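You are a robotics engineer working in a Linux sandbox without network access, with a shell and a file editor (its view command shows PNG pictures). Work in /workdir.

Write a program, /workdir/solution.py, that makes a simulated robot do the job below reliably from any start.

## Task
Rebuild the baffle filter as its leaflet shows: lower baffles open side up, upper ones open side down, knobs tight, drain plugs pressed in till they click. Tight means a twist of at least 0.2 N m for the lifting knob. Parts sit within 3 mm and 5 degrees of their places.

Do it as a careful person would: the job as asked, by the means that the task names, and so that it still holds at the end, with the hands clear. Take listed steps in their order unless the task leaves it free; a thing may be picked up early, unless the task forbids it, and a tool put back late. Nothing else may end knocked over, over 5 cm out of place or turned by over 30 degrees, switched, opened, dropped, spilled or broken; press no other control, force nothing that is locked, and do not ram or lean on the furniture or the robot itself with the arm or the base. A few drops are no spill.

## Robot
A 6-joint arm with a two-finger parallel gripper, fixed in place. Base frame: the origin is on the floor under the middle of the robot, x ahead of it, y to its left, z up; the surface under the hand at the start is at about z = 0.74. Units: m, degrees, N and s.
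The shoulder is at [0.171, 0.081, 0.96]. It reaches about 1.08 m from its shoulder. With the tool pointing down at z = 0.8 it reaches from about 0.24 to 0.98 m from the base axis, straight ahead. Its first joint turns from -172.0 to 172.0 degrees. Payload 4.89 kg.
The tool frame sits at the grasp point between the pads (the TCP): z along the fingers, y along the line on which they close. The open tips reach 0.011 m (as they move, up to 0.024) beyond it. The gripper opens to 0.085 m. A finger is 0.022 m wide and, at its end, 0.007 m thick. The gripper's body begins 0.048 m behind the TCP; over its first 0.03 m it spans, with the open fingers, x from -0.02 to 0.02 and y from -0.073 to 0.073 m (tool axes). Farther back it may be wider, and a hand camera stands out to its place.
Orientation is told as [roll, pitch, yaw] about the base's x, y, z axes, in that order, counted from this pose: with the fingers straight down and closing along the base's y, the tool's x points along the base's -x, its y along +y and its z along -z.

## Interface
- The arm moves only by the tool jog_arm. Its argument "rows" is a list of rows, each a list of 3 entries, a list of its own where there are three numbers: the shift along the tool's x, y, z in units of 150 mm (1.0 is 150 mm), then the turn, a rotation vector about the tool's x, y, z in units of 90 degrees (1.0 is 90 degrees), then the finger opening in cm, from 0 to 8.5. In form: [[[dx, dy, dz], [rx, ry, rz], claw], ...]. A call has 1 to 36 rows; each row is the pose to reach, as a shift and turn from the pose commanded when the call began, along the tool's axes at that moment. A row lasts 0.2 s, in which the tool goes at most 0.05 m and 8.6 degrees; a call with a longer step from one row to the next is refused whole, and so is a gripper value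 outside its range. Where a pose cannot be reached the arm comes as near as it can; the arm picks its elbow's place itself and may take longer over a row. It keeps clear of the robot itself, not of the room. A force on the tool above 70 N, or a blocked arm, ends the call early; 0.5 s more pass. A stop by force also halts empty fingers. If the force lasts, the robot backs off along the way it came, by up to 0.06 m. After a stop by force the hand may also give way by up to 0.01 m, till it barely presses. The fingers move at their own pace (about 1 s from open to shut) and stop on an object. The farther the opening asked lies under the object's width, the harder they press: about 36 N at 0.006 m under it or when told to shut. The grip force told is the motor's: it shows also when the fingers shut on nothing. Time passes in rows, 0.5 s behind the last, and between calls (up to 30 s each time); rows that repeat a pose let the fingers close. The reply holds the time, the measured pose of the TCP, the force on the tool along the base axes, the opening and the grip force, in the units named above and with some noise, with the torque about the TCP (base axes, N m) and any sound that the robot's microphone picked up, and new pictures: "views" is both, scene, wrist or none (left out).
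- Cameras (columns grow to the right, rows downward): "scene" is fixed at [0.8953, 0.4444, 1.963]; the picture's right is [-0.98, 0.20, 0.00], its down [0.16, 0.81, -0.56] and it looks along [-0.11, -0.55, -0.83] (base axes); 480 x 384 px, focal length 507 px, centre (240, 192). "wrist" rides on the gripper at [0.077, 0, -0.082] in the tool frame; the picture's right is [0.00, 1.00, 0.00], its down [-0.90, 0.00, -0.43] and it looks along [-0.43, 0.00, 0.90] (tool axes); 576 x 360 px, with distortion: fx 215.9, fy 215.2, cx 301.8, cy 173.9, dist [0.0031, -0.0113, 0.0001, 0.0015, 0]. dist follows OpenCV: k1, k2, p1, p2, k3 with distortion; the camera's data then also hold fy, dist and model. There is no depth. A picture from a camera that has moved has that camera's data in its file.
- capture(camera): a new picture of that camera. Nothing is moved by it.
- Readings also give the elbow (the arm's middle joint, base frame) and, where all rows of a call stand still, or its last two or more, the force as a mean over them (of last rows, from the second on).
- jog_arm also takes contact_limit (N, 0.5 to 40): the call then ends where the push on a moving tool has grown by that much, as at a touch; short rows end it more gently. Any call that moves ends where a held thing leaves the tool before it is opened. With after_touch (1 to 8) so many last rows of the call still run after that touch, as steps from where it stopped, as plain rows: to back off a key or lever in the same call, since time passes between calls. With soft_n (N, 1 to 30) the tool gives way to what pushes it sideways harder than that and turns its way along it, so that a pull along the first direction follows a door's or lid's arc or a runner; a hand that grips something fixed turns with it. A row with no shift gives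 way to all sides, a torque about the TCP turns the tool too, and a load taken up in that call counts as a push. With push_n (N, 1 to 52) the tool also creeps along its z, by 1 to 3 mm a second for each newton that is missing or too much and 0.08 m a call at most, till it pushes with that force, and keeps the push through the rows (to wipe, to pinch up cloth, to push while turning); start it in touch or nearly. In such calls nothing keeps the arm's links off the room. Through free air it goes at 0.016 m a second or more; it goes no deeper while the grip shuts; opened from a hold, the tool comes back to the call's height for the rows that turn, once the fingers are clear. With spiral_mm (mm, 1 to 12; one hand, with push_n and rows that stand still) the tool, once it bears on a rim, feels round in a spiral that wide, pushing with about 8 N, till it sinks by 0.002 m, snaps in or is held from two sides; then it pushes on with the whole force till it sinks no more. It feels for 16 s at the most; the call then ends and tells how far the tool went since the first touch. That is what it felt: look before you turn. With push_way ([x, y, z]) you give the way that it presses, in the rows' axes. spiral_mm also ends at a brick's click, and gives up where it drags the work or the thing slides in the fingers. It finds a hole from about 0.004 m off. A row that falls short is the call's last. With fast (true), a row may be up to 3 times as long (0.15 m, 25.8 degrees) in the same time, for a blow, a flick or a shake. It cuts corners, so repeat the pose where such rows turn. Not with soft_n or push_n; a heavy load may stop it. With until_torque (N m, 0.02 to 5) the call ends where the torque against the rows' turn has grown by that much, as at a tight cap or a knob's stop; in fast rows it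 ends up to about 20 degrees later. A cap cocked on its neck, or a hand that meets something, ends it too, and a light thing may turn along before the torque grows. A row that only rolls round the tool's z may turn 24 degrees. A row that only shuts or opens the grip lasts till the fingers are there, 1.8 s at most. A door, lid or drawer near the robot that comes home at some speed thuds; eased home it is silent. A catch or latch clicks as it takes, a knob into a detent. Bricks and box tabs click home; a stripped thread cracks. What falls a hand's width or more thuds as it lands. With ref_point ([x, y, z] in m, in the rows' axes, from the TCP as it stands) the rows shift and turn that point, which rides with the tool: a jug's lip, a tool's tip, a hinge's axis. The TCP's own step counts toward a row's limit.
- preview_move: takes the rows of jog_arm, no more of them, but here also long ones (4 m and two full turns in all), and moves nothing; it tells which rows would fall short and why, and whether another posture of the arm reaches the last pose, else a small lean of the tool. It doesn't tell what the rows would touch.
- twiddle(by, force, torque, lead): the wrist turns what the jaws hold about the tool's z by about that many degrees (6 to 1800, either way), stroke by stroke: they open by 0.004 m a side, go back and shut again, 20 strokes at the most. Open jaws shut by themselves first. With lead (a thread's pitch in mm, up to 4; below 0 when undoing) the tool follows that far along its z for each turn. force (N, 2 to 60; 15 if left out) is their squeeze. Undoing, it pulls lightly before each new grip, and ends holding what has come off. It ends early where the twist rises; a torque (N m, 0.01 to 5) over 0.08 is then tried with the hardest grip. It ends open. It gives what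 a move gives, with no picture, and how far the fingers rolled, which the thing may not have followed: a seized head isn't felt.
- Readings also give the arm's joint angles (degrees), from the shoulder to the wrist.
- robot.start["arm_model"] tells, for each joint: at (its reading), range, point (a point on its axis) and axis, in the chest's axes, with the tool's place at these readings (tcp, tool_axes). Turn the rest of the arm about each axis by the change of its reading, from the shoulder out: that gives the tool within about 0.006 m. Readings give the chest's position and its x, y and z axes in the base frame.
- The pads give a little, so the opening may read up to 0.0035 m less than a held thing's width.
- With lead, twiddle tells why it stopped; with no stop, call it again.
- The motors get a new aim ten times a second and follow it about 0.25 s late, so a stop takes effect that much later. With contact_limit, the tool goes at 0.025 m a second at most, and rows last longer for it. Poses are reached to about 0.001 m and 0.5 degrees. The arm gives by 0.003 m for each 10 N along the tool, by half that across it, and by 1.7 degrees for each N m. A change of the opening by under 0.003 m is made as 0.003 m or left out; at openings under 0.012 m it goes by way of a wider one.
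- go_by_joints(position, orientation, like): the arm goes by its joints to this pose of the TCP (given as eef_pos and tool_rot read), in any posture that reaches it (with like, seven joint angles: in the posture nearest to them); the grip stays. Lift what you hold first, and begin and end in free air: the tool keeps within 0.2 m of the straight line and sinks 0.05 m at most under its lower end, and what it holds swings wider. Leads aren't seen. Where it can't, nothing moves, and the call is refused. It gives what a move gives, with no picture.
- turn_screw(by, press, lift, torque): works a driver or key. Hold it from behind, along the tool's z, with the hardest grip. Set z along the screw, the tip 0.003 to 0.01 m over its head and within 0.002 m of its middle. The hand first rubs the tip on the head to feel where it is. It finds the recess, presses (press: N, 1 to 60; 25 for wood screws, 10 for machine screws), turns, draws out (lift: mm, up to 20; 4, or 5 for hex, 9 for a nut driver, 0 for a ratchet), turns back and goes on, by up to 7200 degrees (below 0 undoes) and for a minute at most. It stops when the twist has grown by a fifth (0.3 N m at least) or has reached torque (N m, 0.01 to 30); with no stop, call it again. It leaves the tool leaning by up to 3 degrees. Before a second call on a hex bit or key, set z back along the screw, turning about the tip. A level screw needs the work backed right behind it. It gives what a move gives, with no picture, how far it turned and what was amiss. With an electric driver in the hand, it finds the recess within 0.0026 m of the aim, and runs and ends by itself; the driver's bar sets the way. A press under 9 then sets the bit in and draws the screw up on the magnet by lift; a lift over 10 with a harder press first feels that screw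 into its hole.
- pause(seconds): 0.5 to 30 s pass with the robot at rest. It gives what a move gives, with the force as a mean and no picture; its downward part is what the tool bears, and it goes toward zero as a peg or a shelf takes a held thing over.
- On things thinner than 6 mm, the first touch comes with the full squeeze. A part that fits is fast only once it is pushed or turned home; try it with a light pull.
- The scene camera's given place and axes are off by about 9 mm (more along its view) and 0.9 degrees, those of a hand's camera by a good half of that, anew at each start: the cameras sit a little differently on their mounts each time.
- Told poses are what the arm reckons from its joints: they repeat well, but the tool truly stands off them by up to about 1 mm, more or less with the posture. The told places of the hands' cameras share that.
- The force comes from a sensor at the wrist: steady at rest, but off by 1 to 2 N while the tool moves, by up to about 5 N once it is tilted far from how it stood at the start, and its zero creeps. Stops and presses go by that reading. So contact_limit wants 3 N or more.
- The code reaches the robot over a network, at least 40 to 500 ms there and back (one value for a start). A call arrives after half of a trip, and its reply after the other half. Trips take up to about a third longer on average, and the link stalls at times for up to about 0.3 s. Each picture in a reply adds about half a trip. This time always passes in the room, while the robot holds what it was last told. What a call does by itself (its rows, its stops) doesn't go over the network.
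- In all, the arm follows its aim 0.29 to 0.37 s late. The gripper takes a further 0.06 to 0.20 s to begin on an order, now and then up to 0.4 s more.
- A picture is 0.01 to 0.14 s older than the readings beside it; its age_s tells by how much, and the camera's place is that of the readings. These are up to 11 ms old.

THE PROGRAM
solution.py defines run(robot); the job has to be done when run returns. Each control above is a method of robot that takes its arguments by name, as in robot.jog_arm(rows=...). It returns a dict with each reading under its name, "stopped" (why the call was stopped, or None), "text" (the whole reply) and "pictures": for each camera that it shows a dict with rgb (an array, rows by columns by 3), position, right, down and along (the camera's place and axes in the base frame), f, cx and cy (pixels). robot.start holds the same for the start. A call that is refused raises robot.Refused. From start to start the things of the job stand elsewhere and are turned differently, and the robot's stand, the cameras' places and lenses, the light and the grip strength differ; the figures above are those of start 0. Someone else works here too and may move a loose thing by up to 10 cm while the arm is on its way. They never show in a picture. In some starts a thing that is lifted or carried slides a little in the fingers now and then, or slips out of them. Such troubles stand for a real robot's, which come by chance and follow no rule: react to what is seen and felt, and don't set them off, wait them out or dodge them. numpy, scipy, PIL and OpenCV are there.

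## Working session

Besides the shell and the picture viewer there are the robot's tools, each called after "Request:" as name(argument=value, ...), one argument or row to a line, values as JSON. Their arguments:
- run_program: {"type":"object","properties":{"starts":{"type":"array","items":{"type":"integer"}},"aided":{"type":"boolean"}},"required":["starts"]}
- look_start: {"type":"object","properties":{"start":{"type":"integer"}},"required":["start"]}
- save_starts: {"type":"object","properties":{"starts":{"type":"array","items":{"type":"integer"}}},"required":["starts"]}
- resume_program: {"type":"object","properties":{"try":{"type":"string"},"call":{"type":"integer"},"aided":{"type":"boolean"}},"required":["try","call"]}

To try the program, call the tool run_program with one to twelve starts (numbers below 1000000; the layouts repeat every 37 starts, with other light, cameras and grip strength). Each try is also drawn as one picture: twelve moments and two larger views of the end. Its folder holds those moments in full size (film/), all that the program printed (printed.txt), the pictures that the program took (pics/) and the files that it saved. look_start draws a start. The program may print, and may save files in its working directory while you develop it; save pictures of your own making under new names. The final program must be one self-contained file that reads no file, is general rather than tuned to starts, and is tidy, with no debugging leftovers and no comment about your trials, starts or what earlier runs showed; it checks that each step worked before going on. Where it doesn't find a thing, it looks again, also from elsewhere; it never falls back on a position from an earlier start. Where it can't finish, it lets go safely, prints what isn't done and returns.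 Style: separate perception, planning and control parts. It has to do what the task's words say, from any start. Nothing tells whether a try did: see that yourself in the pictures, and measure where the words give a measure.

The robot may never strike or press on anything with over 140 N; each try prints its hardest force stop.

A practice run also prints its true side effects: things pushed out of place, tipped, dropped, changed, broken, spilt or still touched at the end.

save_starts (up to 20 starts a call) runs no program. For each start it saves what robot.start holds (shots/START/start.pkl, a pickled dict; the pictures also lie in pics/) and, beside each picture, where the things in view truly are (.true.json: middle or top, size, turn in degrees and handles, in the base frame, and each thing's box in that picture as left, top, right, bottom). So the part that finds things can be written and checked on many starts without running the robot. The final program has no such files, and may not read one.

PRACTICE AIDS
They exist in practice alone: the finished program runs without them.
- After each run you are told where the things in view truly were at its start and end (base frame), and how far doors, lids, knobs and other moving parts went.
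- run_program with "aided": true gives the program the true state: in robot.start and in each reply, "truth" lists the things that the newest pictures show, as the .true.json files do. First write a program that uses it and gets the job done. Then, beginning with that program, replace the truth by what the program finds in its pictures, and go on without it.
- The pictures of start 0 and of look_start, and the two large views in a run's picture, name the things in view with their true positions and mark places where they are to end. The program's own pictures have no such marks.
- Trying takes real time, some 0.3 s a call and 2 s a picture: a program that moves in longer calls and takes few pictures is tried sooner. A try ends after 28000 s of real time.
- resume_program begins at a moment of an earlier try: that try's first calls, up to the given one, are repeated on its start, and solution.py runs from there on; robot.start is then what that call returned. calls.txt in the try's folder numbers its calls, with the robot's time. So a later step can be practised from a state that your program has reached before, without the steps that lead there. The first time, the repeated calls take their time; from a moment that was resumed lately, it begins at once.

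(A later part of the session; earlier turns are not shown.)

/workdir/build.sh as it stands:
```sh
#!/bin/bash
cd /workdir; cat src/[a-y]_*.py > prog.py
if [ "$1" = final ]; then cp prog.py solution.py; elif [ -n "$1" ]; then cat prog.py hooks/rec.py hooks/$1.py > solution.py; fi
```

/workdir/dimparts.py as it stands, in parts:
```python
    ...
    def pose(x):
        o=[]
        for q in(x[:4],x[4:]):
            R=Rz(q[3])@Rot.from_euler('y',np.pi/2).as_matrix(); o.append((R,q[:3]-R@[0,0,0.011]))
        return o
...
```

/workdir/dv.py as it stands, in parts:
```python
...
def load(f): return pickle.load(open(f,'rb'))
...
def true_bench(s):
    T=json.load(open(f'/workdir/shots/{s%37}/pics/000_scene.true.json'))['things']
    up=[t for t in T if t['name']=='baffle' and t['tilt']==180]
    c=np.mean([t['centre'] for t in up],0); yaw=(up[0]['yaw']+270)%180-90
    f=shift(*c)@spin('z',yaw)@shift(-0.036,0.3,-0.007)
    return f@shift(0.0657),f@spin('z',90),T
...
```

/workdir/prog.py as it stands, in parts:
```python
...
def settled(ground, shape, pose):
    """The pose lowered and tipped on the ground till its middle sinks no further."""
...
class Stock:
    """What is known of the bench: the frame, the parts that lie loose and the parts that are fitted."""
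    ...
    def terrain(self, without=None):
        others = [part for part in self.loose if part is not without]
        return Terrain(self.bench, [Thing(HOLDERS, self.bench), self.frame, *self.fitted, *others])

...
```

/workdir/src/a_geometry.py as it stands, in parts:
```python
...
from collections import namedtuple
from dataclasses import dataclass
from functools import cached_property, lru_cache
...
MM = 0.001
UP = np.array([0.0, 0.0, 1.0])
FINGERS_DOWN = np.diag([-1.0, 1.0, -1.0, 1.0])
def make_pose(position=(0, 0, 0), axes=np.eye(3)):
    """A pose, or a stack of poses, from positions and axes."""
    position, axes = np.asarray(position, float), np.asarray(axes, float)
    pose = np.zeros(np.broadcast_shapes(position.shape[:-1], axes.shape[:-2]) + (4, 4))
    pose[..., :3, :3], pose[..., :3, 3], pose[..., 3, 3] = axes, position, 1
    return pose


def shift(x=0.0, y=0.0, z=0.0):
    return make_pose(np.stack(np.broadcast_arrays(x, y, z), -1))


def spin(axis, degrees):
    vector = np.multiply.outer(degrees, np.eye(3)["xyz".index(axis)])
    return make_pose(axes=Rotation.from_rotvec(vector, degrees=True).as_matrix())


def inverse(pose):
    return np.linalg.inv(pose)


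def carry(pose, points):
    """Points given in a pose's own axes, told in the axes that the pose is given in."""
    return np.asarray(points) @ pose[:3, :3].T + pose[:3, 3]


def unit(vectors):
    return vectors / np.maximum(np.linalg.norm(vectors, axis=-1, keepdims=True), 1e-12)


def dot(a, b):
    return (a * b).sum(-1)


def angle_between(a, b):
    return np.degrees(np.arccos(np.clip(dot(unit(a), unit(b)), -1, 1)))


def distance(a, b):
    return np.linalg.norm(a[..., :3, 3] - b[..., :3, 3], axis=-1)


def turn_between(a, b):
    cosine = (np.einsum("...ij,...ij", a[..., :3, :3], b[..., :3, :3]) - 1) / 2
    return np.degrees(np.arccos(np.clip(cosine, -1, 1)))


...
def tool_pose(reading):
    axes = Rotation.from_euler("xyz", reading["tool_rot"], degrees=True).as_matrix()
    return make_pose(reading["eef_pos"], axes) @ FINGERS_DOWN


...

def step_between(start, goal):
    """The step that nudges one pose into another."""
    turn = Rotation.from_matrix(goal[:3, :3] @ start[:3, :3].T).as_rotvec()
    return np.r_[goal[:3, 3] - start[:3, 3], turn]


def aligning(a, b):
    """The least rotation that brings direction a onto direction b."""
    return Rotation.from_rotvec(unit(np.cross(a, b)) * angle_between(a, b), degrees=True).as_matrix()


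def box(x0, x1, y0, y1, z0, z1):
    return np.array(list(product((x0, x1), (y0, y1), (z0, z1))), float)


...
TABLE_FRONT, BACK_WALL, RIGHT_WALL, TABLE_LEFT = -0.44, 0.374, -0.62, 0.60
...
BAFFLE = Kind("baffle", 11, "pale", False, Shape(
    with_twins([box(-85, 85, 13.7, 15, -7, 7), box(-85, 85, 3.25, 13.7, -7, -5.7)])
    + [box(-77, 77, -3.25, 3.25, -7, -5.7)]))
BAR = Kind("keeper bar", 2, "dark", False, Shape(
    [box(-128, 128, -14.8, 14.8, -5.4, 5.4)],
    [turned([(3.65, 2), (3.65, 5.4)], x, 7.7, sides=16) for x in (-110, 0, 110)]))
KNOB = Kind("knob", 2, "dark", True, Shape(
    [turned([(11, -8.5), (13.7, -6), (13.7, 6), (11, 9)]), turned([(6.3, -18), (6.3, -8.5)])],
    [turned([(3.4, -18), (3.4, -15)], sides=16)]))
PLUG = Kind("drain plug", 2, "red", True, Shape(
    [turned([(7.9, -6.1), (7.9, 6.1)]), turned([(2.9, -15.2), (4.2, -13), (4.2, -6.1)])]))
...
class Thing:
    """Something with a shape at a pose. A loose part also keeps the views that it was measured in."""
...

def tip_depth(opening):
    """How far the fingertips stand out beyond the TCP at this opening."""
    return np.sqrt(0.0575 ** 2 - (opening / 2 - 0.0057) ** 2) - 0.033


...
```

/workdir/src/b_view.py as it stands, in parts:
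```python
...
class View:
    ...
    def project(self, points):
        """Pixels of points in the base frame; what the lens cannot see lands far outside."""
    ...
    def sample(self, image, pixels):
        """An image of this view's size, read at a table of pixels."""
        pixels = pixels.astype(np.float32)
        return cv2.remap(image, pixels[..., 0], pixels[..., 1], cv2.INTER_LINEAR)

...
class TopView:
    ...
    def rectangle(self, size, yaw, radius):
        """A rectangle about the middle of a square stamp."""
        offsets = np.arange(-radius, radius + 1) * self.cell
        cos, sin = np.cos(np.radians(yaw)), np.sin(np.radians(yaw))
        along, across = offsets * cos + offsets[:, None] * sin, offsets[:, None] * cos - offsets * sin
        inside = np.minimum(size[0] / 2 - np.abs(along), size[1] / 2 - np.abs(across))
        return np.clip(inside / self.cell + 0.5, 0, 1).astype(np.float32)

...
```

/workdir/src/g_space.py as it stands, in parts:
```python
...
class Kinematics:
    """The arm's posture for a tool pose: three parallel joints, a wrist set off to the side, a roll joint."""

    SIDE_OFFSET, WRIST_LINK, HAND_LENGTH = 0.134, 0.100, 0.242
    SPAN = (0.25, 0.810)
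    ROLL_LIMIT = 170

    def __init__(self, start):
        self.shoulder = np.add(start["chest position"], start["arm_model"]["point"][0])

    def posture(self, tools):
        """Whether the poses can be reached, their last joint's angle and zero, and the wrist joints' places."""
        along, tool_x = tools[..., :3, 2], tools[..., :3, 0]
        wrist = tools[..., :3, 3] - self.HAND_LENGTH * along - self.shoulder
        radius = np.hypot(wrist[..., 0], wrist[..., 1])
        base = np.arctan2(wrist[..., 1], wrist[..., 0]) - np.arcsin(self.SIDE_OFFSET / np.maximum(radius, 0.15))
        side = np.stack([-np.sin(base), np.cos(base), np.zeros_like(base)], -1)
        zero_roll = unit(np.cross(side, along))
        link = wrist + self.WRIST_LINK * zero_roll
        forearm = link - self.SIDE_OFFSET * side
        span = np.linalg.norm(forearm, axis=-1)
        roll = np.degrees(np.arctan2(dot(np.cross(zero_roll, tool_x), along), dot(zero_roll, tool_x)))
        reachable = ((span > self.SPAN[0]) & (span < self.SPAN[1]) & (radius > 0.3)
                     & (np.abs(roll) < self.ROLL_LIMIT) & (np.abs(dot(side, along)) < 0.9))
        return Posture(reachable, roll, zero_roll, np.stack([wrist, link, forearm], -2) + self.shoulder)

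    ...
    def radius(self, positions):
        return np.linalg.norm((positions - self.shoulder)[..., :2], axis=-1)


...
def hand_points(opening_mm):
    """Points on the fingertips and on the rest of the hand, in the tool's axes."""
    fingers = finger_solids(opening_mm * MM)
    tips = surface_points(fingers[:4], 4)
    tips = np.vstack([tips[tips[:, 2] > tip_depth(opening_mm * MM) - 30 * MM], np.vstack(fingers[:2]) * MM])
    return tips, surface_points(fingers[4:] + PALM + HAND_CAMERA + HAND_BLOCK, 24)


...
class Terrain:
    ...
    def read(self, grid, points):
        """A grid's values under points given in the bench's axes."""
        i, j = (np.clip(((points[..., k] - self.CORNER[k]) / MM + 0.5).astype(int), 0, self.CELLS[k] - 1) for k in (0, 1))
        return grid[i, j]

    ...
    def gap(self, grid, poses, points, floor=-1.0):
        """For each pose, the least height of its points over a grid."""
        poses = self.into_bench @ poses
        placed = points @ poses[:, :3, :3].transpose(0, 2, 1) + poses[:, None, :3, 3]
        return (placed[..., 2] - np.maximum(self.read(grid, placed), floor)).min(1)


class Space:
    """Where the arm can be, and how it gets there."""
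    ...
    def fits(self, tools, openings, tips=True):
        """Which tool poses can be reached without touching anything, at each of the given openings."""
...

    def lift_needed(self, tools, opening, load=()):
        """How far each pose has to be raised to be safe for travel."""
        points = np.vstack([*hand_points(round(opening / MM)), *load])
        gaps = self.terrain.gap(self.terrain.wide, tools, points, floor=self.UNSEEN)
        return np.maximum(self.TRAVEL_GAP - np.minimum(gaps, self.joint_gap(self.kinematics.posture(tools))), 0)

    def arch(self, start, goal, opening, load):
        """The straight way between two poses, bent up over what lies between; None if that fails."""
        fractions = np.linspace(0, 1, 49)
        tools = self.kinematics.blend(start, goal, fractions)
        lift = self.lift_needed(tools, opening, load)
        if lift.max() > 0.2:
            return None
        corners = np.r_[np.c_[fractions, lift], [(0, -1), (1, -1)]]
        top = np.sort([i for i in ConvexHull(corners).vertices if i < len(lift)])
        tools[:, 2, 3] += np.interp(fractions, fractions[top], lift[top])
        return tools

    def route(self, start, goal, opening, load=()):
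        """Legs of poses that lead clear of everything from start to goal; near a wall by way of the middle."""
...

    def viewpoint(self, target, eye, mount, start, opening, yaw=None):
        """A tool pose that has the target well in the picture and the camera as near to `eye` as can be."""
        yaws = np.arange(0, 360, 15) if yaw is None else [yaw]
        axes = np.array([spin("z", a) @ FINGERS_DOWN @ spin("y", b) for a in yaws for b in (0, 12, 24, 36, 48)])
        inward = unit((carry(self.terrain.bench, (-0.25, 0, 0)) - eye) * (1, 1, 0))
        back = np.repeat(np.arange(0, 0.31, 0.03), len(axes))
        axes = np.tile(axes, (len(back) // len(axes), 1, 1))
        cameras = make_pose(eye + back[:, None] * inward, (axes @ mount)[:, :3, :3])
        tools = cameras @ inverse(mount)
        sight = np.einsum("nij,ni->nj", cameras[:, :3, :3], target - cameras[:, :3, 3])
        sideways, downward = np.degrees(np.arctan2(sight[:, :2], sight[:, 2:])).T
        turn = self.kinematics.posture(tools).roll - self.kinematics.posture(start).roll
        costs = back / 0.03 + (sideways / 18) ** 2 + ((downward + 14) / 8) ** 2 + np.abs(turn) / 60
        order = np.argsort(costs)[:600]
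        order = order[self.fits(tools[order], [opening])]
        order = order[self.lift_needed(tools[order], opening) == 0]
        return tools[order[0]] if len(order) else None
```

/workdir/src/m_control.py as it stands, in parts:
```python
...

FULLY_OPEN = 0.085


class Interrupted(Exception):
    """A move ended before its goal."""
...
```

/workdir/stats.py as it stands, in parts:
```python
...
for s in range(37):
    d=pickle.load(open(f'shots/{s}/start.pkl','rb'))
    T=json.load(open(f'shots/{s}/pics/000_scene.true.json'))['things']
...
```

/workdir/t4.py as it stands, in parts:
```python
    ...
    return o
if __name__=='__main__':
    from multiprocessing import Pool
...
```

```bash
cd /workdir; awk '/^def run/,0' runs/008_start5/solution.py | head -70; cut -c1-200 runs/008_start5/printed.txt | tail -32; awk '/^def run/,0' runs/007_start5/solution.py | tail -32; tail -12 runs/007_start5/printed.txt | cut -c1-250
```

```text
def run(robot):
    a=Arm(robot); n=[0]
    skip=set(robot.start)|{'truth','mean force',"joints allow a turn about the tool's z of",'stops so far'}
    def say(tag,r,full=False):
        print(tag,r['time_s'],r['eef_pos'],r['tool_rot'],'q7',r['joint angles'][-1],'F',r['force'],'T',r['torque'],'w',r['gripper_width'],r['grip_force'],'|',(r['stopped'] or '')[:170],r.get('heard'))
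    def grip(c):
        a.claw=c; r=robot.jog_arm(rows=[[[0,0,0],[0,0,0],c]]); a.last=r; say('grip %.1f'%c,r); return r
    def roll(deg,dz,c,per=23.5,pre=[],post=[],**kw):
        m=int(np.ceil(abs(deg)/per)); rows=[[[0,0,dz*i/m/0.15],[0,0,deg*i/m/90],c] for i in range(1,m+1)]
        rows=[[[0,0,0],[0,0,0],x] for x in pre]+rows+[[rows[-1][0],rows[-1][1],x] for x in post]
        r=robot.jog_arm(rows=rows,**kw); a.last=r; return r
    grip(2.3)
    for i in range(9):
        q=a.last['joint angles'][-1]
        r=roll(165-q,0.0009,2.3,until_torque=0.15); say('stroke',r,bool(r['stopped']))
        if r['stopped']: break
        q=r['joint angles'][-1]
        r=roll(-165-q,0,3.5,pre=[3.5],post=[2.3],**({'fast':True} if i%2 else {})); say('back',r)
    say('rest',robot.pause(seconds=0.5)); grip(3.5); 
    if a.last['joint angles'][-1]>100: say('back',roll(-90,0,3.5))
    grip(0)
    for i in range(10):
        r=roll(3,0,0); say('step',r,True)
        if abs(r['torque'][2])>0.45: break
    grip(4.0); a.p,a.R=pose_of(a.last); a.move(a.p+[0,0,0.05]); r=robot.jog_arm(rows=[[[0,0,0],[0,0,0],4]],views='wrist'); print([t for t in r['truth'] if 'knob' in t['name']])
grip 2.3 123.1 [0.5247, 0.1453, 0.8318] [-0.1, -0.2, 167.9] q7 -166.6 F [-0.7, 0.0, 0.4] T [-0.01, -0.09, 0.0] w 0.0281 23.1 |  None
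stroke 127.3 [0.5246, 0.145, 0.8309] [0.0, 0.2, -163.3] q7 164.7 F [-0.9, 0.9, 0.5] T [-0.12, -0.05, 0.03] w 0.0281 22.6 |  None
back 132.7 [0.5245, 0.1452, 0.8312] [0.0, -0.2, 166.0] q7 -164.7 F [-0.2, 0.7, -0.1] T [-0.13, -0.06, 0.04] w 0.0281 20.9 |  None
stroke 136.5 [0.5248, 0.1448, 0.83] [0.0, 0.0, -163.5] q7 164.8 F [-0.7, 1.5, 0.1] T [-0.19, -0.05, 0.03] w 0.0281 21.3 |  None
back 141.9 [0.5251, 0.1449, 0.8304] [0.0, 0.0, 166.5] q7 -165.1 F [-0.7, 0.5, 0.5] T [-0.06, -0.12, 0.0] w 0.0276 17.0 |  None
stroke 145.7 [0.525, 0.145, 0.8296] [0.0, 0.0, -163.8] q7 165.2 F [0.0, 0.9, 0.3] T [-0.12, 0.03, 0.02] w 0.0276 17.1 |  None
back 151.1 [0.5249, 0.145, 0.8297] [0.1, 0.0, 166.3] q7 -164.9 F [-1.0, 0.6, 0.2] T [-0.12, -0.14, -0.01] w 0.0271 16.2 |  None
stroke 155.3 [0.5248, 0.1451, 0.8286] [0.1, -0.1, -163.4] q7 164.8 F [-0.8, 1.1, -0.2] T [-0.14, -0.1, 0.01] w 0.0271 16.2 |  None
back 160.9 [0.5248, 0.1451, 0.8286] [0.0, -0.1, 166.4] q7 -165.0 F [-0.6, 0.1, 0.8] T [-0.04, -0.08, 0.0] w 0.0268 20.7 |  None
stroke 165.2 [0.5248, 0.1451, 0.828] [0.0, -0.1, -163.7] q7 165.1 F [0.1, 0.2, 0.4] T [-0.05, 0.02, 0.03] w 0.0268 20.6 |  None
back 170.9 [0.5249, 0.145, 0.828] [-0.3, -0.1, 166.6] q7 -165.4 F [0.1, 1.1, 0.1] T [-0.18, 0.02, -0.01] w 0.0276 17.2 |  None
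stroke 174.7 [0.525, 0.1451, 0.8267] [0.0, 0.0, -164.0] q7 165.4 F [-0.3, 0.6, 0.1] T [-0.12, -0.06, 0.0] w 0.0276 16.3 |  None
back 180.5 [0.5251, 0.1451, 0.8269] [0.1, 0.0, 166.5] q7 -165.1 F [-0.8, 0.7, 0.3] T [-0.13, -0.1, -0.01] w 0.0276 20.1 |  None
stroke 183.4 [0.5247, 0.1452, 0.8264] [0.1, -0.1, -31.6] q7 33.0 F [0.3, 1.1, 0.6] T [-0.13, -0.07, -0.08] w 0.0268 17.2 | stopped in row 11: the torque grew by the amount asked; the commanded pose is
rest 184.6 [0.5247, 0.1452, 0.8264] [0.0, -0.1, -31.5] q7 32.9 F [0.0, 0.9, 0.4] T [-0.12, -0.08, 0.08] w 0.0268 16.8 |  None
grip 3.5 186.0 [0.5247, 0.1452, 0.8264] [0.1, -0.1, -31.5] q7 32.8 F [-0.4, 0.6, 0.5] T [-0.09, -0.05, 0.0] w 0.0355 0.0 |  None
grip 0.0 187.6 [0.5247, 0.1452, 0.8265] [0.0, -0.1, -31.5] q7 32.9 F [-0.2, -0.8, 1.1] T [-0.11, 0.02, -0.02] w 0.0264 42.7 |  None
step 188.6 [0.5247, 0.1452, 0.8265] [0.0, -0.1, -34.2] q7 35.6 F [-1.2, 0.1, 1.0] T [0.2, -0.09, 0.05] w 0.0264 43.1 |  None
step 189.8 [0.5247, 0.1452, 0.8265] [0.1, -0.1, -37.3] q7 38.7 F [-1.1, 0.2, 0.1] T [0.21, -0.17, 0.11] w 0.0268 42.9 |  None
step 190.8 [0.5247, 0.1452, 0.8265] [0.1, -0.1, -40.5] q7 41.9 F [1.1, 1.8, 0.2] T [-0.47, 0.03, 0.14] w 0.0268 42.6 |  None
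step 191.9 [0.5247, 0.1453, 0.8264] [0.1, -0.1, -43.0] q7 44.4 F [-1.0, 0.3, 0.7] T [-0.17, -0.03, 0.09] w 0.0268 42.5 |  None
step 192.8 [0.5247, 0.1453, 0.8264] [0.1, -0.1, -46.0] q7 47.4 F [-0.3, 0.3, -0.2] T [-0.3, -0.06, 0.17] w 0.0268 42.8 |  None
step 193.8 [0.5247, 0.1453, 0.8264] [0.1, -0.1, -49.0] q7 50.4 F [1.1, 1.2, 0.2] T [-0.39, 0.04, 0.23] w 0.0268 42.3 |  None
step 194.8 [0.5247, 0.1453, 0.8264] [0.0, -0.1, -51.9] q7 53.3 F [-1.5, -0.1, 2.5] T [0.04, 0.11, 0.18] w 0.0268 43.2 |  None
step 195.8 [0.5247, 0.1453, 0.8264] [0.0, -0.1, -54.9] q7 56.4 F [-1.6, 0.0, 0.9] T [0.15, -0.15, 0.22] w 0.0268 42.9 |  None
step 196.8 [0.5247, 0.1453, 0.8264] [0.1, -0.1, -57.9] q7 59.3 F [0.1, 1.0, 0.4] T [-0.12, -0.04, 0.29] w 0.0268 42.5 |  None
step 197.8 [0.5247, 0.1453, 0.8264] [0.1, -0.1, -60.9] q7 62.3 F [2.5, 1.1, 0.9] T [-0.29, 0.02, 0.44] w 0.0268 43.1 |  None
grip 4.0 199.3 [0.5247, 0.1453, 0.8264] [0.1, -0.1, -61.6] q7 63.0 F [0.0, 1.2, 0.7] T [-0.18, -0.01, 0.0] w 0.0404 0.1 |  None
[{'name': 'lifting knob', 'centre': [0.525, 0.145, 0.802], 'size': [0.028, 0.027, 0.027], 'yaw': 48.0, 'tilt': 0, 'foot_top_z': [0.789, 0.816]}, {'name': 'lifting knob', 'centre': [0.754, -0.306, 0.75
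    a.move(p+[0,0,0.06],R2); say('hover',a.move(p+[0,0,0.016],hold=2)); shot('hoverplug','both')
    r=a.move(p,step=0.003,contact_limit=5); say('insert',r,True); print('head bottom above socket',r['eef_pos'][2]-p[2]); shot('inserted')
    grip(2.4); shot('released'); up(0.85); a.move([S[0],S[1],0.83],Ryp(0),claw=0,hold=2); shot('overpress')
    r=a.move([S[0],S[1],0.772+0.0125+tipd(0)],step=0.005,contact_limit=4); say('touch',r,True)
    r=robot.jog_arm(rows=[[[0,0,0],[0,0,0],0]]*15,push_n=50); say('push',r,True); a.p,a.R=pose_of(r)
    r=robot.jog_arm(rows=[[[0,0,0],[0,0,0],0]]*2); say('hold',r,True)
    say('up',up(0.84)); grip(4.5); shot('pressed')
    pick(0.769,0.145+0.025,0.7525,90,0.03,4.6)
    a.move([0.533,0.17,0.87]); a.move([0.533,0.17,0.832],hold=2)
    r=a.move([0.533,0.17,0.798],step=0.005,contact_limit=8); say('seat',r)
    grip(3.8); up(0.86)
    pick(0.811,-0.043,0.763,90,0.027,4.6)
    a.move([0.525,0.145,0.87]); a.move([0.525,0.145,0.86],Ryp(168),astep=8); a.move([0.525,0.145,0.845],hold=2)
    r=a.move([0.525,0.145,0.825],step=0.004,contact_limit=4); say('seat',r)
    grip(2.65)
    def roll(deg,dz,c,per=23.5,pre=[],post=[],**kw):
        m=int(np.ceil(abs(deg)/per)); rows=[[[0,0,dz*i/m/0.15],[0,0,deg*i/m/90],c] for i in range(1,m+1)]
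        rows=[[[0,0,0],[0,0,0],x] for x in pre]+rows+[[rows[-1][0],rows[-1][1],x] for x in post]
        r=robot.jog_arm(rows=rows,**kw); a.last=r; return r
    for i in range(9):
        q=a.last['joint angles'][-1]
        r=roll(165-q,0.0009,2.65,until_torque=0.12); say('stroke',r,bool(r['stopped']))
        if r['stopped']: break
        q=r['joint angles'][-1]
        r=roll(-165-q,0,3.5,pre=[3.5],post=[2.65],**({'fast':True} if i%2 else {})); say('back',r)
    say('rest',robot.pause(seconds=0.5)); grip(3.5); 
    if a.last['joint angles'][-1]>100: say('back',roll(-90,0,3.5))
    grip(0)
    for i in range(8):
        r=roll(3,0,0); say('step',r,True)
        if abs(r['torque'][2])>0.45: break
    grip(4.0); a.p,a.R=pose_of(a.last); up(0.88); shot('after')
step 132.2 [0.5248, 0.1452, 0.8321] [0.0, -0.2, 110.8] q7 -109.5 F [-0.1, 0.8, 0.0] T [-0.12, 0.0, 0.03] w 0.0276 42.6 |  {}
    tops so far: 1, the hardest at 70 N
step 133.2 [0.5248, 0.1452, 0.8321] [0.0, -0.2, 108.0] q7 -106.7 F [-0.8, 0.4, 0.5] T [-0.09, -0.11, 0.03] w 0.0276 42.2 |  {}
    tops so far: 1, the hardest at 70 N
step 134.3 [0.5248, 0.1452, 0.8321] [0.0, -0.2, 105.0] q7 -103.8 F [-0.5, 0.9, 0.2] T [-0.14, -0.06, 0.03] w 0.0276 42.7 |  {}
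    tops so far: 1, the hardest at 70 N
step 135.3 [0.5249, 0.1452, 0.8321] [0.0, -0.2, 102.0] q7 -100.7 F [-0.1, 0.8, 0.0] T [-0.14, -0.01, 0.03] w 0.0276 42.9 |  {}
    tops so far: 1, the hardest at 70 N
step 136.3 [0.5249, 0.1452, 0.8321] [0.0, -0.2, 98.8] q7 -97.5 F [-0.7, 0.4, 0.9] T [-0.07, -0.09, 0.05] w 0.0276 42.9 |  {}
    tops so far: 1, the hardest at 70 N
grip 4.0 137.7 [0.5249, 0.1452, 0.8321] [0.0, -0.2, 98.8] q7 -97.5 F [-0.7, 0.5, 0.8] T [-0.1, -0.1, 0.01] w 0.04 0.1 |  {}
shot after [([0.619, -0.002, 0.774], 0), ([0.659, -0.304, 0.748], 90)]
```

```bash
cd /workdir; python3 - <<'E'
p='/workdir/src/g_space.py'; s=open(p).read()
a=s.index('    def viewpoint(')
s=s[:a]+'''    def viewpoint(self, points, lens, start, yaws=range(0, 360, 15), tried=()):
        """A free tool pose from which the hand's camera sees the points whole, steeply and from near by.

        `lens` is a view taken with the tool at the origin; `tried` are camera places to keep away from.
        """
        middle = points.mean(0)
        axes = np.array([spin("z", yaw) @ FINGERS_DOWN @ spin("y", pitch) for yaw in yaws for pitch in range(0, 49, 12)])
        rays = unit(np.array([(0, row, 1) for row in (-0.4, -0.25, -0.1)])) @ lens.camera[:3, :3].T
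        aims = (lens.eye + np.multiply.outer((0.17, 0.21, 0.25, 0.3, 0.35, 0.41), rays)).reshape(-1, 3)
        tools = (shift(*middle) @ axes[:, None] @ make_pose(-aims)).reshape(-1, 4, 4)
        local = (points - tools[:, None, :3, 3]) @ tools[:, :3, :3]
        missed = 1 - lens.sample(lens.clear, lens.project(local)).mean(1)
        sights = (tools @ lens.camera)[:, :3, 3] - middle
        turn = self.kinematics.posture(tools).roll - self.kinematics.posture(start).roll
        costs = (25 * missed + np.linalg.norm(sights, axis=1) / 0.06 + (angle_between(sights, UP) / 20) ** 2
                 + np.abs(turn) / 120 + distance(tools, start) / 0.5)
        for eye in tried:
            costs += 10 * (angle_between(sights, eye - middle) < 22)
        for chunk in np.array_split(tools[np.argsort(costs)], 20):
            chunk = chunk[self.fits(chunk, [FULLY_OPEN])]
            chunk = chunk[self.lift_needed(chunk, FULLY_OPEN) == 0]
            if len(chunk):
                return chunk[0]
        return None
'''
s=s.replace('''        tools[:, 2, 3] += np.interp(fractions, fractions[top], lift[top])
        return tools
''','''        tools[:, 2, 3] += np.interp(fractions, fractions[top], lift[top])
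        return tools if self.kinematics.posture(tools, slack=1).reachable.all() else None
''')
s=s.replace('''    def posture(self, tools):
        """Whether the poses can be reached, their last joint's angle and zero, and the wrist joints' places."""''','''    def posture(self, tools, slack=0):
        """Whether the poses can be reached, their last joint's angle and zero, and the wrist joints' places.

        With slack 1 the margins of reach are given up, as is fine for poses that are only passed through.
        """''')
s=s.replace('''(span < self.SPAN[1]) & (radius > 0.3)
                     & (np.abs(roll) < self.ROLL_LIMIT) &''','''(span < self.SPAN[1] + 6 * MM * slack) & (radius > 0.3 - 0.05 * slack)
                     & (np.abs(roll) < self.ROLL_LIMIT + 4 * slack) &''')
s=s.replace("SPAN = (0.25, 0.810)","SPAN = (0.25, 0.808)")
open(p,'w').write(s)
p='/workdir/src/m_control.py'; s=open(p).read()
s=s.replace("FULLY_OPEN = 0.085\n\n\n","")
open(p,'w').write(s)
p='/workdir/src/a_geometry.py'; s=open(p).read()
s=s.replace('''def tip_depth(opening):''','''FULLY_OPEN = 85 * MM


def tip_depth(opening):''')
s=s.replace('''def step_between(start, goal):''','''def raised(pose, height):
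    return shift(z=height) @ pose


def step_between(start, goal):''')
s=s.replace('''def box(x0,''','''def level_grid(xs, ys):
    """Points that span a level rectangle."""
    return np.array([(x, y, 0) for x in np.linspace(*xs, 5) for y in np.linspace(*ys, 5)])


def box(x0,''')
open(p,'w').write(s)
E
cat > src/h_moves.py <<'E'


# A place in the frame for one part. `poses` are the part's equivalent poses there, in the frame's axes.
# It is lined up `hover` above them, comes to rest `rest` above them, and may be let go `drop` higher still.
Seat = namedtuple("Seat", "name kind poses hover rest drop")


def seat_at(name, kind, place, orientation, turns, hover, rest=0, drop=0):
    poses = shift(*np.multiply(place, MM)) @ spin("z", np.array(turns, float)) @ orientation
    return Seat(name, kind, poses, hover * MM, rest * MM, drop * MM)


ANY_TURN = range(0, 360, 15)
SEATS = (
    [seat_at(f"lower baffle {k + 1}", BAFFLE, (46 * k - 115, 0, 13), np.eye(4), (90, 270), 40, drop=12) for k in range(6)]
    + [seat_at(f"upper baffle {k + 1}", BAFFLE, (46 * k - 92, 0, 21), spin("x", 180), (90, 270), 40) for k in range(5)]
    + [seat_at(f"keeper bar {k + 1}", BAR, (0, 86.3 * side, 33.4), np.eye(4), [90 - 90 * side], 28)
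       for k, side in enumerate((1, -1))]
    + [seat_at(f"knob {k + 1}", KNOB, (0, 94 * side, 56.8), np.eye(4), ANY_TURN, 18, rest=5.6)
       for k, side in enumerate((1, -1))]
    + [seat_at(f"drain plug {k + 1}", PLUG, (147.4 * side, 0, 28.1), np.eye(4), ANY_TURN, 24, rest=7)
       for k, side in enumerate((1, -1))])

LEAN_AT_SEAT = {BAFFLE: 13, BAR: 13, KNOB: 4, PLUG: 36}
BITE = {BAFFLE: 3.5 * MM, BAR: 4 * MM, KNOB: 5.5 * MM, PLUG: 3.5 * MM}    # from a grip's middle to the fingertips
LOOK_BACK = 65 * MM    # how far behind a grasp the hand stops for a last look

# A way to close the jaws on a part: a pose with y across the grip, its width, and the tool's allowed rolls.
Grip = namedtuple("Grip", "pose width rolls cost")

# A tool pose with the opening to come in with, and the part's pose in the tool's axes once the jaws are shut.
Grasp = namedtuple("Grasp", "tool opening width held cost")

# Taking a part to a tool pose, at its seat or (seat is None) at a free spot.
Move = namedtuple("Move", "part grasp tool seat cost")


def grip_pose(middle, across, inward=-UP):
    inward = unit(inward - across * dot(inward, across))
    return make_pose(middle, np.c_[np.cross(across, inward), across, inward])


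def grips_on(part):
    """Across the head or end to end for a round part; across a long one, or on one wall of a trough."""
    size, (_, y, z) = part.shape.size, part.pose[:3, :3].T
    if part.kind.round:
        if abs(z[2]) > 0.9:
            return [Grip(grip_pose(part.position, unit(np.cross(z, way[:3, 0]))), size[0], [0], 0)
                    for way in spin("z", range(0, 180, 15))]
        ends = Grip(grip_pose(carry(part.pose, (0, 0, -4.5 * MM)), z), size[2], [0, 12, -12], 4)
        return [Grip(grip_pose(part.position, unit(np.cross(z, UP))), size[0], [0, 15, -15], 0), ends]
    if abs(z[2]) < 0.5:
        return []
    up, grips = z * np.sign(z[2]), []
    for along in np.array([0, 10, -10, 25, -25, 45, -45]) * MM:
        middle = carry(part.pose, (along, 0, 0)) + up * (size[2] / 2 - BITE[part.kind])
        grips.append(Grip(grip_pose(middle, y, -up), size[1], [0, 10, -10], 0))
        if part.kind is BAFFLE and z[2] > 0:
            grips += [Grip(grip_pose(middle + y * side, y, -up), 1.3 * MM, range(-32, 33, 8), 4)
                      for side in (14.35 * MM, -14.35 * MM)]
    return grips


def grasps_on(part):
    """Every grasp worth trying, as stacks, whatever is in the way."""
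    pitches = [0, 12, -12, 24, -24, 36, -33] + ([48, 57, 60] if part.kind.round else [])
    stacks = []
    for grip in grips_on(part):
        choices = product((0, 180), grip.rolls, pitches, (0, 5.5, -5.5) if part.kind.round else [0], (16, 10, 7))
        flip, roll, pitch, aside, room = np.array(list(choices)).T
        corner = -np.sign(pitch) * np.minimum(np.abs(pitch) / 9, 5.5)
        pad = np.clip(corner + aside, -5.5, 5.5) * MM
        hand = spin("y", pitch) @ shift(-pad, 0, BITE[part.kind] - tip_depth(grip.width))
        start = grip.pose @ spin("z", flip)
        tool, held = start @ spin("x", roll) @ hand, inverse(start @ hand) @ part.pose
        cost = (grip.cost + np.abs(roll) / 10 + np.abs(pitch) / 30 + np.abs(aside) / 5 + (16 - room) / 5
                + angle_between(tool[:, :3, 2], -UP) / 30)
        if not part.kind.round:
            under_camera = part.shape.size[0] / 2 + held[:, 0, 3] - 0.075
            cost += np.abs(held[:, 0, 3]) / 0.05 + np.abs(under_camera) / 0.03
        opening = np.maximum(grip.width + room * MM, 12.5 * MM)
        stacks.append(Grasp(tool, opening, np.full(len(tool), grip.width), held, cost))
    return Grasp(*map(np.concatenate, zip(*stacks))) if stacks else None


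def release_opening(width):
    return max(width + 7 * MM, 12.5 * MM)


def tool_for(goal, held, kind, tool):
    """The tool pose nearest to `tool` that brings a held part to one of the goal's equivalent poses."""
    now = tool @ held
    if kind.round:
        return make_pose(goal[0, :3, 3], aligning(now[:3, 2], goal[0, :3, 2]) @ now[:3, :3]) @ inverse(held)
    return goal[turn_between(goal, now).argmin()] @ inverse(held)


class Planner:
    """Chooses how a part gets to its seat: straight there, or first to a free spot where it lies better."""

    def __init__(self, kinematics, stock, start, failures=()):
        self.kinematics, self.stock, self.start, self.failures = kinematics, stock, start, failures
        self.crowded = Space(kinematics, stock.terrain())
        self.without = lru_cache(lambda part: Space(kinematics, stock.terrain(without=part)))

    def turning(self, tools, start):
        return np.abs(self.kinematics.posture(tools).roll - self.kinematics.posture(start).roll) / 240

    def free_grasps(self, part, free, crowded, wanted):
        """The wanted grasps that the hand can come to and shut in, the cheapest first."""
        every = grasps_on(part)
        if every is None:
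            return
        costs = every.cost + self.turning(every.tool, self.start) + distance(every.tool, self.start) / 0.6
        for failure in self.failures:
            costs += 3 * ((distance(every.tool, failure) < 6 * MM) & (turn_between(every.tool, failure) < 10))
        order = np.argsort(costs)
        order = order[(wanted(every.held) & self.kinematics.posture(every.tool).reachable)[order]]
        for chunk in np.array_split(order, len(order) // 60 + 1):
            good = np.zeros(len(chunk), bool)
            for opening, width in set(zip(every.opening[chunk], every.width[chunk])):
                alike = (every.opening[chunk] == opening) & (every.width[chunk] == width)
                tools = every.tool[chunk[alike]]
                checks = [free.fits(tools, [width]), crowded.fits(tools, [opening])]
                checks += [crowded.fits(tools @ shift(z=-back), [opening]) for back in (LOOK_BACK, LOOK_BACK / 2)]
                good[alike] = np.all(checks, axis=0) & self.kinematics.posture(raised(tools, 0.04), slack=1).reachable
            for i in chunk[good]:
                yield Grasp(every.tool[i], every.opening[i], every.width[i], every.held[i], costs[i])

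    def cheapest(self, part, grasps, space, seat, placings):
        """The best pairing of a grasp with one of its placings, which are (tool poses, costs)."""
        best = None
        for count, grasp in enumerate(grasps):
            if best is not None and grasp.cost + 0.5 > best.cost or count > 150:
                break
            tools, costs = placings(grasp)
            costs = costs + grasp.cost + self.turning(tools, grasp.tool) + angle_between(tools[:, :3, 2], -UP) / 30
            good = self.kinematics.posture(raised(tools, 0.05)).reachable
            good[good] = space.fits(tools[good], [grasp.width, release_opening(grasp.width)])
            if good.any() and (best is None or costs[good].min() < best.cost):
                best = Move(part, grasp, tools[good][costs[good].argmin()], seat, costs[good].min())
        return best

    def to_seat(self, part, seat, free, crowded):
        goals = raised(self.stock.frame.pose @ seat.poses, seat.rest)
        upward = goals[0, 2, :3]

        def wanted(held):
            return angle_between(held[:, :3, :3] @ upward, -UP) <= LEAN_AT_SEAT[part.kind]

        def placings(grasp):
            tools = goals @ inverse(grasp.held)
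            drops = np.minimum(free.shortfall(tools, grasp.width), seat.drop)
            return raised(tools, drops), drops / 0.01

        return self.cheapest(part, self.free_grasps(part, free, crowded, wanted), free, seat, placings)

    def free_spots(self, part, terrain):
        """Up to three level spots with room for the part and the hand, well within reach."""
        need = max(part.shape.size[0] / 2 + 8 * MM, 0.045)
        grid = np.mgrid[TABLE_FRONT:BACK_WALL:0.02, RIGHT_WALL:TABLE_LEFT:0.02, 0:1].reshape(3, -1).T
        room = terrain.read(terrain.room_around, grid)
        grid[:, 2] = terrain.read(terrain.heights, grid)
        spots, room = carry(terrain.bench, grid[room > need]), room[room > need]
        costs = (np.linalg.norm(spots - part.position, axis=1) / 0.25 - np.minimum(room - need, 0.05) / 0.015
                 + (np.abs(self.kinematics.radius(spots) - 0.62) / 0.13) ** 2 + 2 * (spots[:, 2] < terrain.bench[2, 3] - MM))
        chosen = []
        for spot in spots[np.argsort(costs)]:
            if len(chosen) < 3 and all(np.linalg.norm(spot - other) > 0.12 for other in chosen):
                chosen.append(spot)
        return chosen

    def to_spot(self, part, goals, free):
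        """A move that sets the part down in one of these poses; a round part may be spun about its own axis."""
        if not goals:
            return None
        goals, upward = np.array(goals), goals[0][2, :3]
        rolls_over = part.kind.round and abs(upward[2]) < 0.5

        def spins(held):
            """The turn about its axis that leaves a lying part with the tool above it."""
            if not rolls_over:
                return np.broadcast_to(np.eye(4), held.shape)
            back = -held[..., 2, :3]
            return spin("z", np.degrees(np.arctan2(upward[1], upward[0]) - np.arctan2(back[..., 1], back[..., 0])))

        def wanted(held):
            return angle_between((held @ inverse(spins(held)))[:, :3, :3] @ upward, -UP) <= 46

        def placings(grasp):
            return goals @ spins(grasp.held) @ inverse(grasp.held), np.arange(len(goals)) / len(goals)

        return self.cheapest(part, self.free_grasps(part, free, self.crowded, wanted), free, None, placings)

    def resting_poses(self, part, way, spots):
        height = -(part.shape.points @ way[2, :3]).min()
        return [shift(*spot + UP * height) @ spin("z", yaw) @ way for spot in spots for yaw in range(0, 360, 30)]

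    def staged(self, part, seat):
        """A move to a free spot that brings the part nearer to a pose from which it can be seated."""
        free = self.without(part)
        spots = self.free_spots(part, free.terrain)
        if not part.kind.round:
            return self.to_spot(part, self.resting_poses(part, make_pose(axes=seat.poses[0, :3, :3]), spots), free)
        lying = self.resting_poses(part, spin("y", 90), spots)
        if part.kind is KNOB:
            upright = self.resting_poses(part, np.eye(4), spots)
            move = self.to_spot(part, upright, free)
            if move is not None:
                return move
            handy = [pose for pose in lying[:12] if self.to_spot(replace(part, pose=pose), upright, free)]
        else:
            onward = [(self.to_seat(replace(part, pose=pose), seat, free, free), pose) for pose in lying[:24]]
            onward = sorted((each for each in onward if each[0] is not None), key=lambda each: each[0].cost)
            handy = [pose for _, pose in onward]
        return self.to_spot(part, handy, free) or self.to_spot(part, lying, free)

    def plan(self, parts, seat):
        """The next move toward filling a seat with one of these parts, or None."""
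        parts = sorted(parts, key=lambda part: self.kinematics.radius(part.position))
        moves = []
        for part in parts:
            move = self.to_seat(part, seat, self.without(part), self.crowded)
            if move is not None:
                moves.append(move)
                if move.cost < 3:
                    break
        for part in parts:
            moves = moves or [move for move in [self.staged(part, seat)] if move is not None]
        return min(moves, key=lambda move: move.cost, default=None)
E
python3 - <<'E'
p='/workdir/src/g_space.py'; s=open(p).read()
s=s.replace('''    def lift_needed(self''','''    def shortfall(self, tools, width):
        """How far each pose has to be raised for the fingertips to clear, shut on a part and opened from it."""
        gaps = [self.terrain.gap(self.terrain.tight, tools, hand_points(round(opening / MM))[0])
                for opening in (width, release_opening(width))]
        return np.maximum(1.01 * self.TIP_GAP - np.min(gaps, axis=0), 0)

    def lift_needed(self''')
open(p,'w').write(s)
p='/workdir/src/a_geometry.py'; s=open(p).read()
s=s.replace("from dataclasses import dataclass","from dataclasses import dataclass, replace")
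open(p,'w').write(s)
E
./build.sh
cat >> dv.py <<'E'
NM={BAFFLE:'baffle',BAR:'keeper bar',KNOB:'lifting knob',PLUG:'drain plug'}
def true_stock(s,rng=None):
    bench,frame,T=true_bench(s); st=Stock(bench,frame); g=st.ground
    for t in T:
        kind=[k for k in NM if NM[k]==t['name']]
        if not kind: continue
        kind=kind[0]; c=np.array(t['centre'])
        if kind.round:
            yaw=t['yaw'] if rng is None else rng.uniform(0,360)
            p=make_pose(c)@spin('z',yaw)@spin('y',t['tilt'])@shift(z=.0045)
        else:
            p=make_pose(c)@spin('z',t['yaw']+(90 if kind is BAFFLE else 0))@spin('x',180*(t['tilt']>90))
            if 3<t['tilt']<90: p=settled(g,kind.shape,p)
        st.loose.append(Thing(kind.shape,p,kind))
    return st
E
cat > tp.py <<'E'
from dv import *
def one(s):
    st=true_stock(s); r=load(f'shots/{s}/start.pkl'); kin=Kinematics(r); here=tool_pose(r); o=f'{s}: '; t0=time.time(); tm=0
    for seat in SEATS:
        for k in range(5):
            up=(st.frame.pose@seat.poses[0])[2,2]
            parts=[p for p in st.loose if p.kind is seat.kind and (p.kind.round or p.pose[2,2]*up>0)]
            if not parts: o+='-'; break
            t1=time.time(); pl=Planner(kin,st,here); m=pl.plan(parts,seat); tm=max(tm,time.time()-t1)
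            if m is None: o+=f' NONE({seat.name}) '; st.loose.remove(parts[0]); break
            g=m.grasp; lean=angle_between(g.tool[:3,2],-UP)
            if pl.crowded.route(here,g.tool@shift(z=-LOOK_BACK),g.opening) is None: o+=' NOROUTE1 '
            load_=[carry(g.held,m.part.shape.points[::5])]
            if pl.without(m.part).route(raised(g.tool,.02),raised(m.tool,.03),g.width,load_) is None: o+=' NOROUTE2 '
            odd=lean>3 or g.width<.005 or m.seat is None or g.opening-g.width<.015
            o+=(f" {seat.kind.name[:2] if seat.kind is not KNOB else 'KN'}[{'S ' if m.seat is None else ''}{lean:.0f}>{angle_between(m.tool[:3,2],-UP):.0f} w{g.width*1000:.0f}+{(g.opening-g.width)*1000:.0f}] " if odd else '.')
            here=raised(m.tool,.06); m.part.pose=m.tool@g.held
            if m.seat is not None:
                m.part.pose[2,3]=(st.frame.pose@seat.poses[0])[2,3]; st.loose.remove(m.part); st.fitted.append(m.part); break
        else: o+=' LOOP '
    return o.replace('  ',' ')+f' {time.time()-t0:.0f}s max {tm:.1f}'
if __name__=='__main__':
    from multiprocessing import Pool
    cv2.setNumThreads(1)
    for l in Pool(2).imap(one,[int(a) for a in sys.argv[1:]] or range(37)): print(l)
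E
export OMP_NUM_THREADS=1 OPENBLAS_NUM_THREADS=1; python3 tp.py 0 8
```

```text
0: ... ba[12>12 w30+16] ba[16>12 w30+16] NONE(lower baffle 6) ......... dr[57>31 w16+16] - 1s max 0.1
8: .............. NONE(knob 2) dr[S 0>0 w16+16] dr[60>30 w16+16] - 1s max 0.2
```

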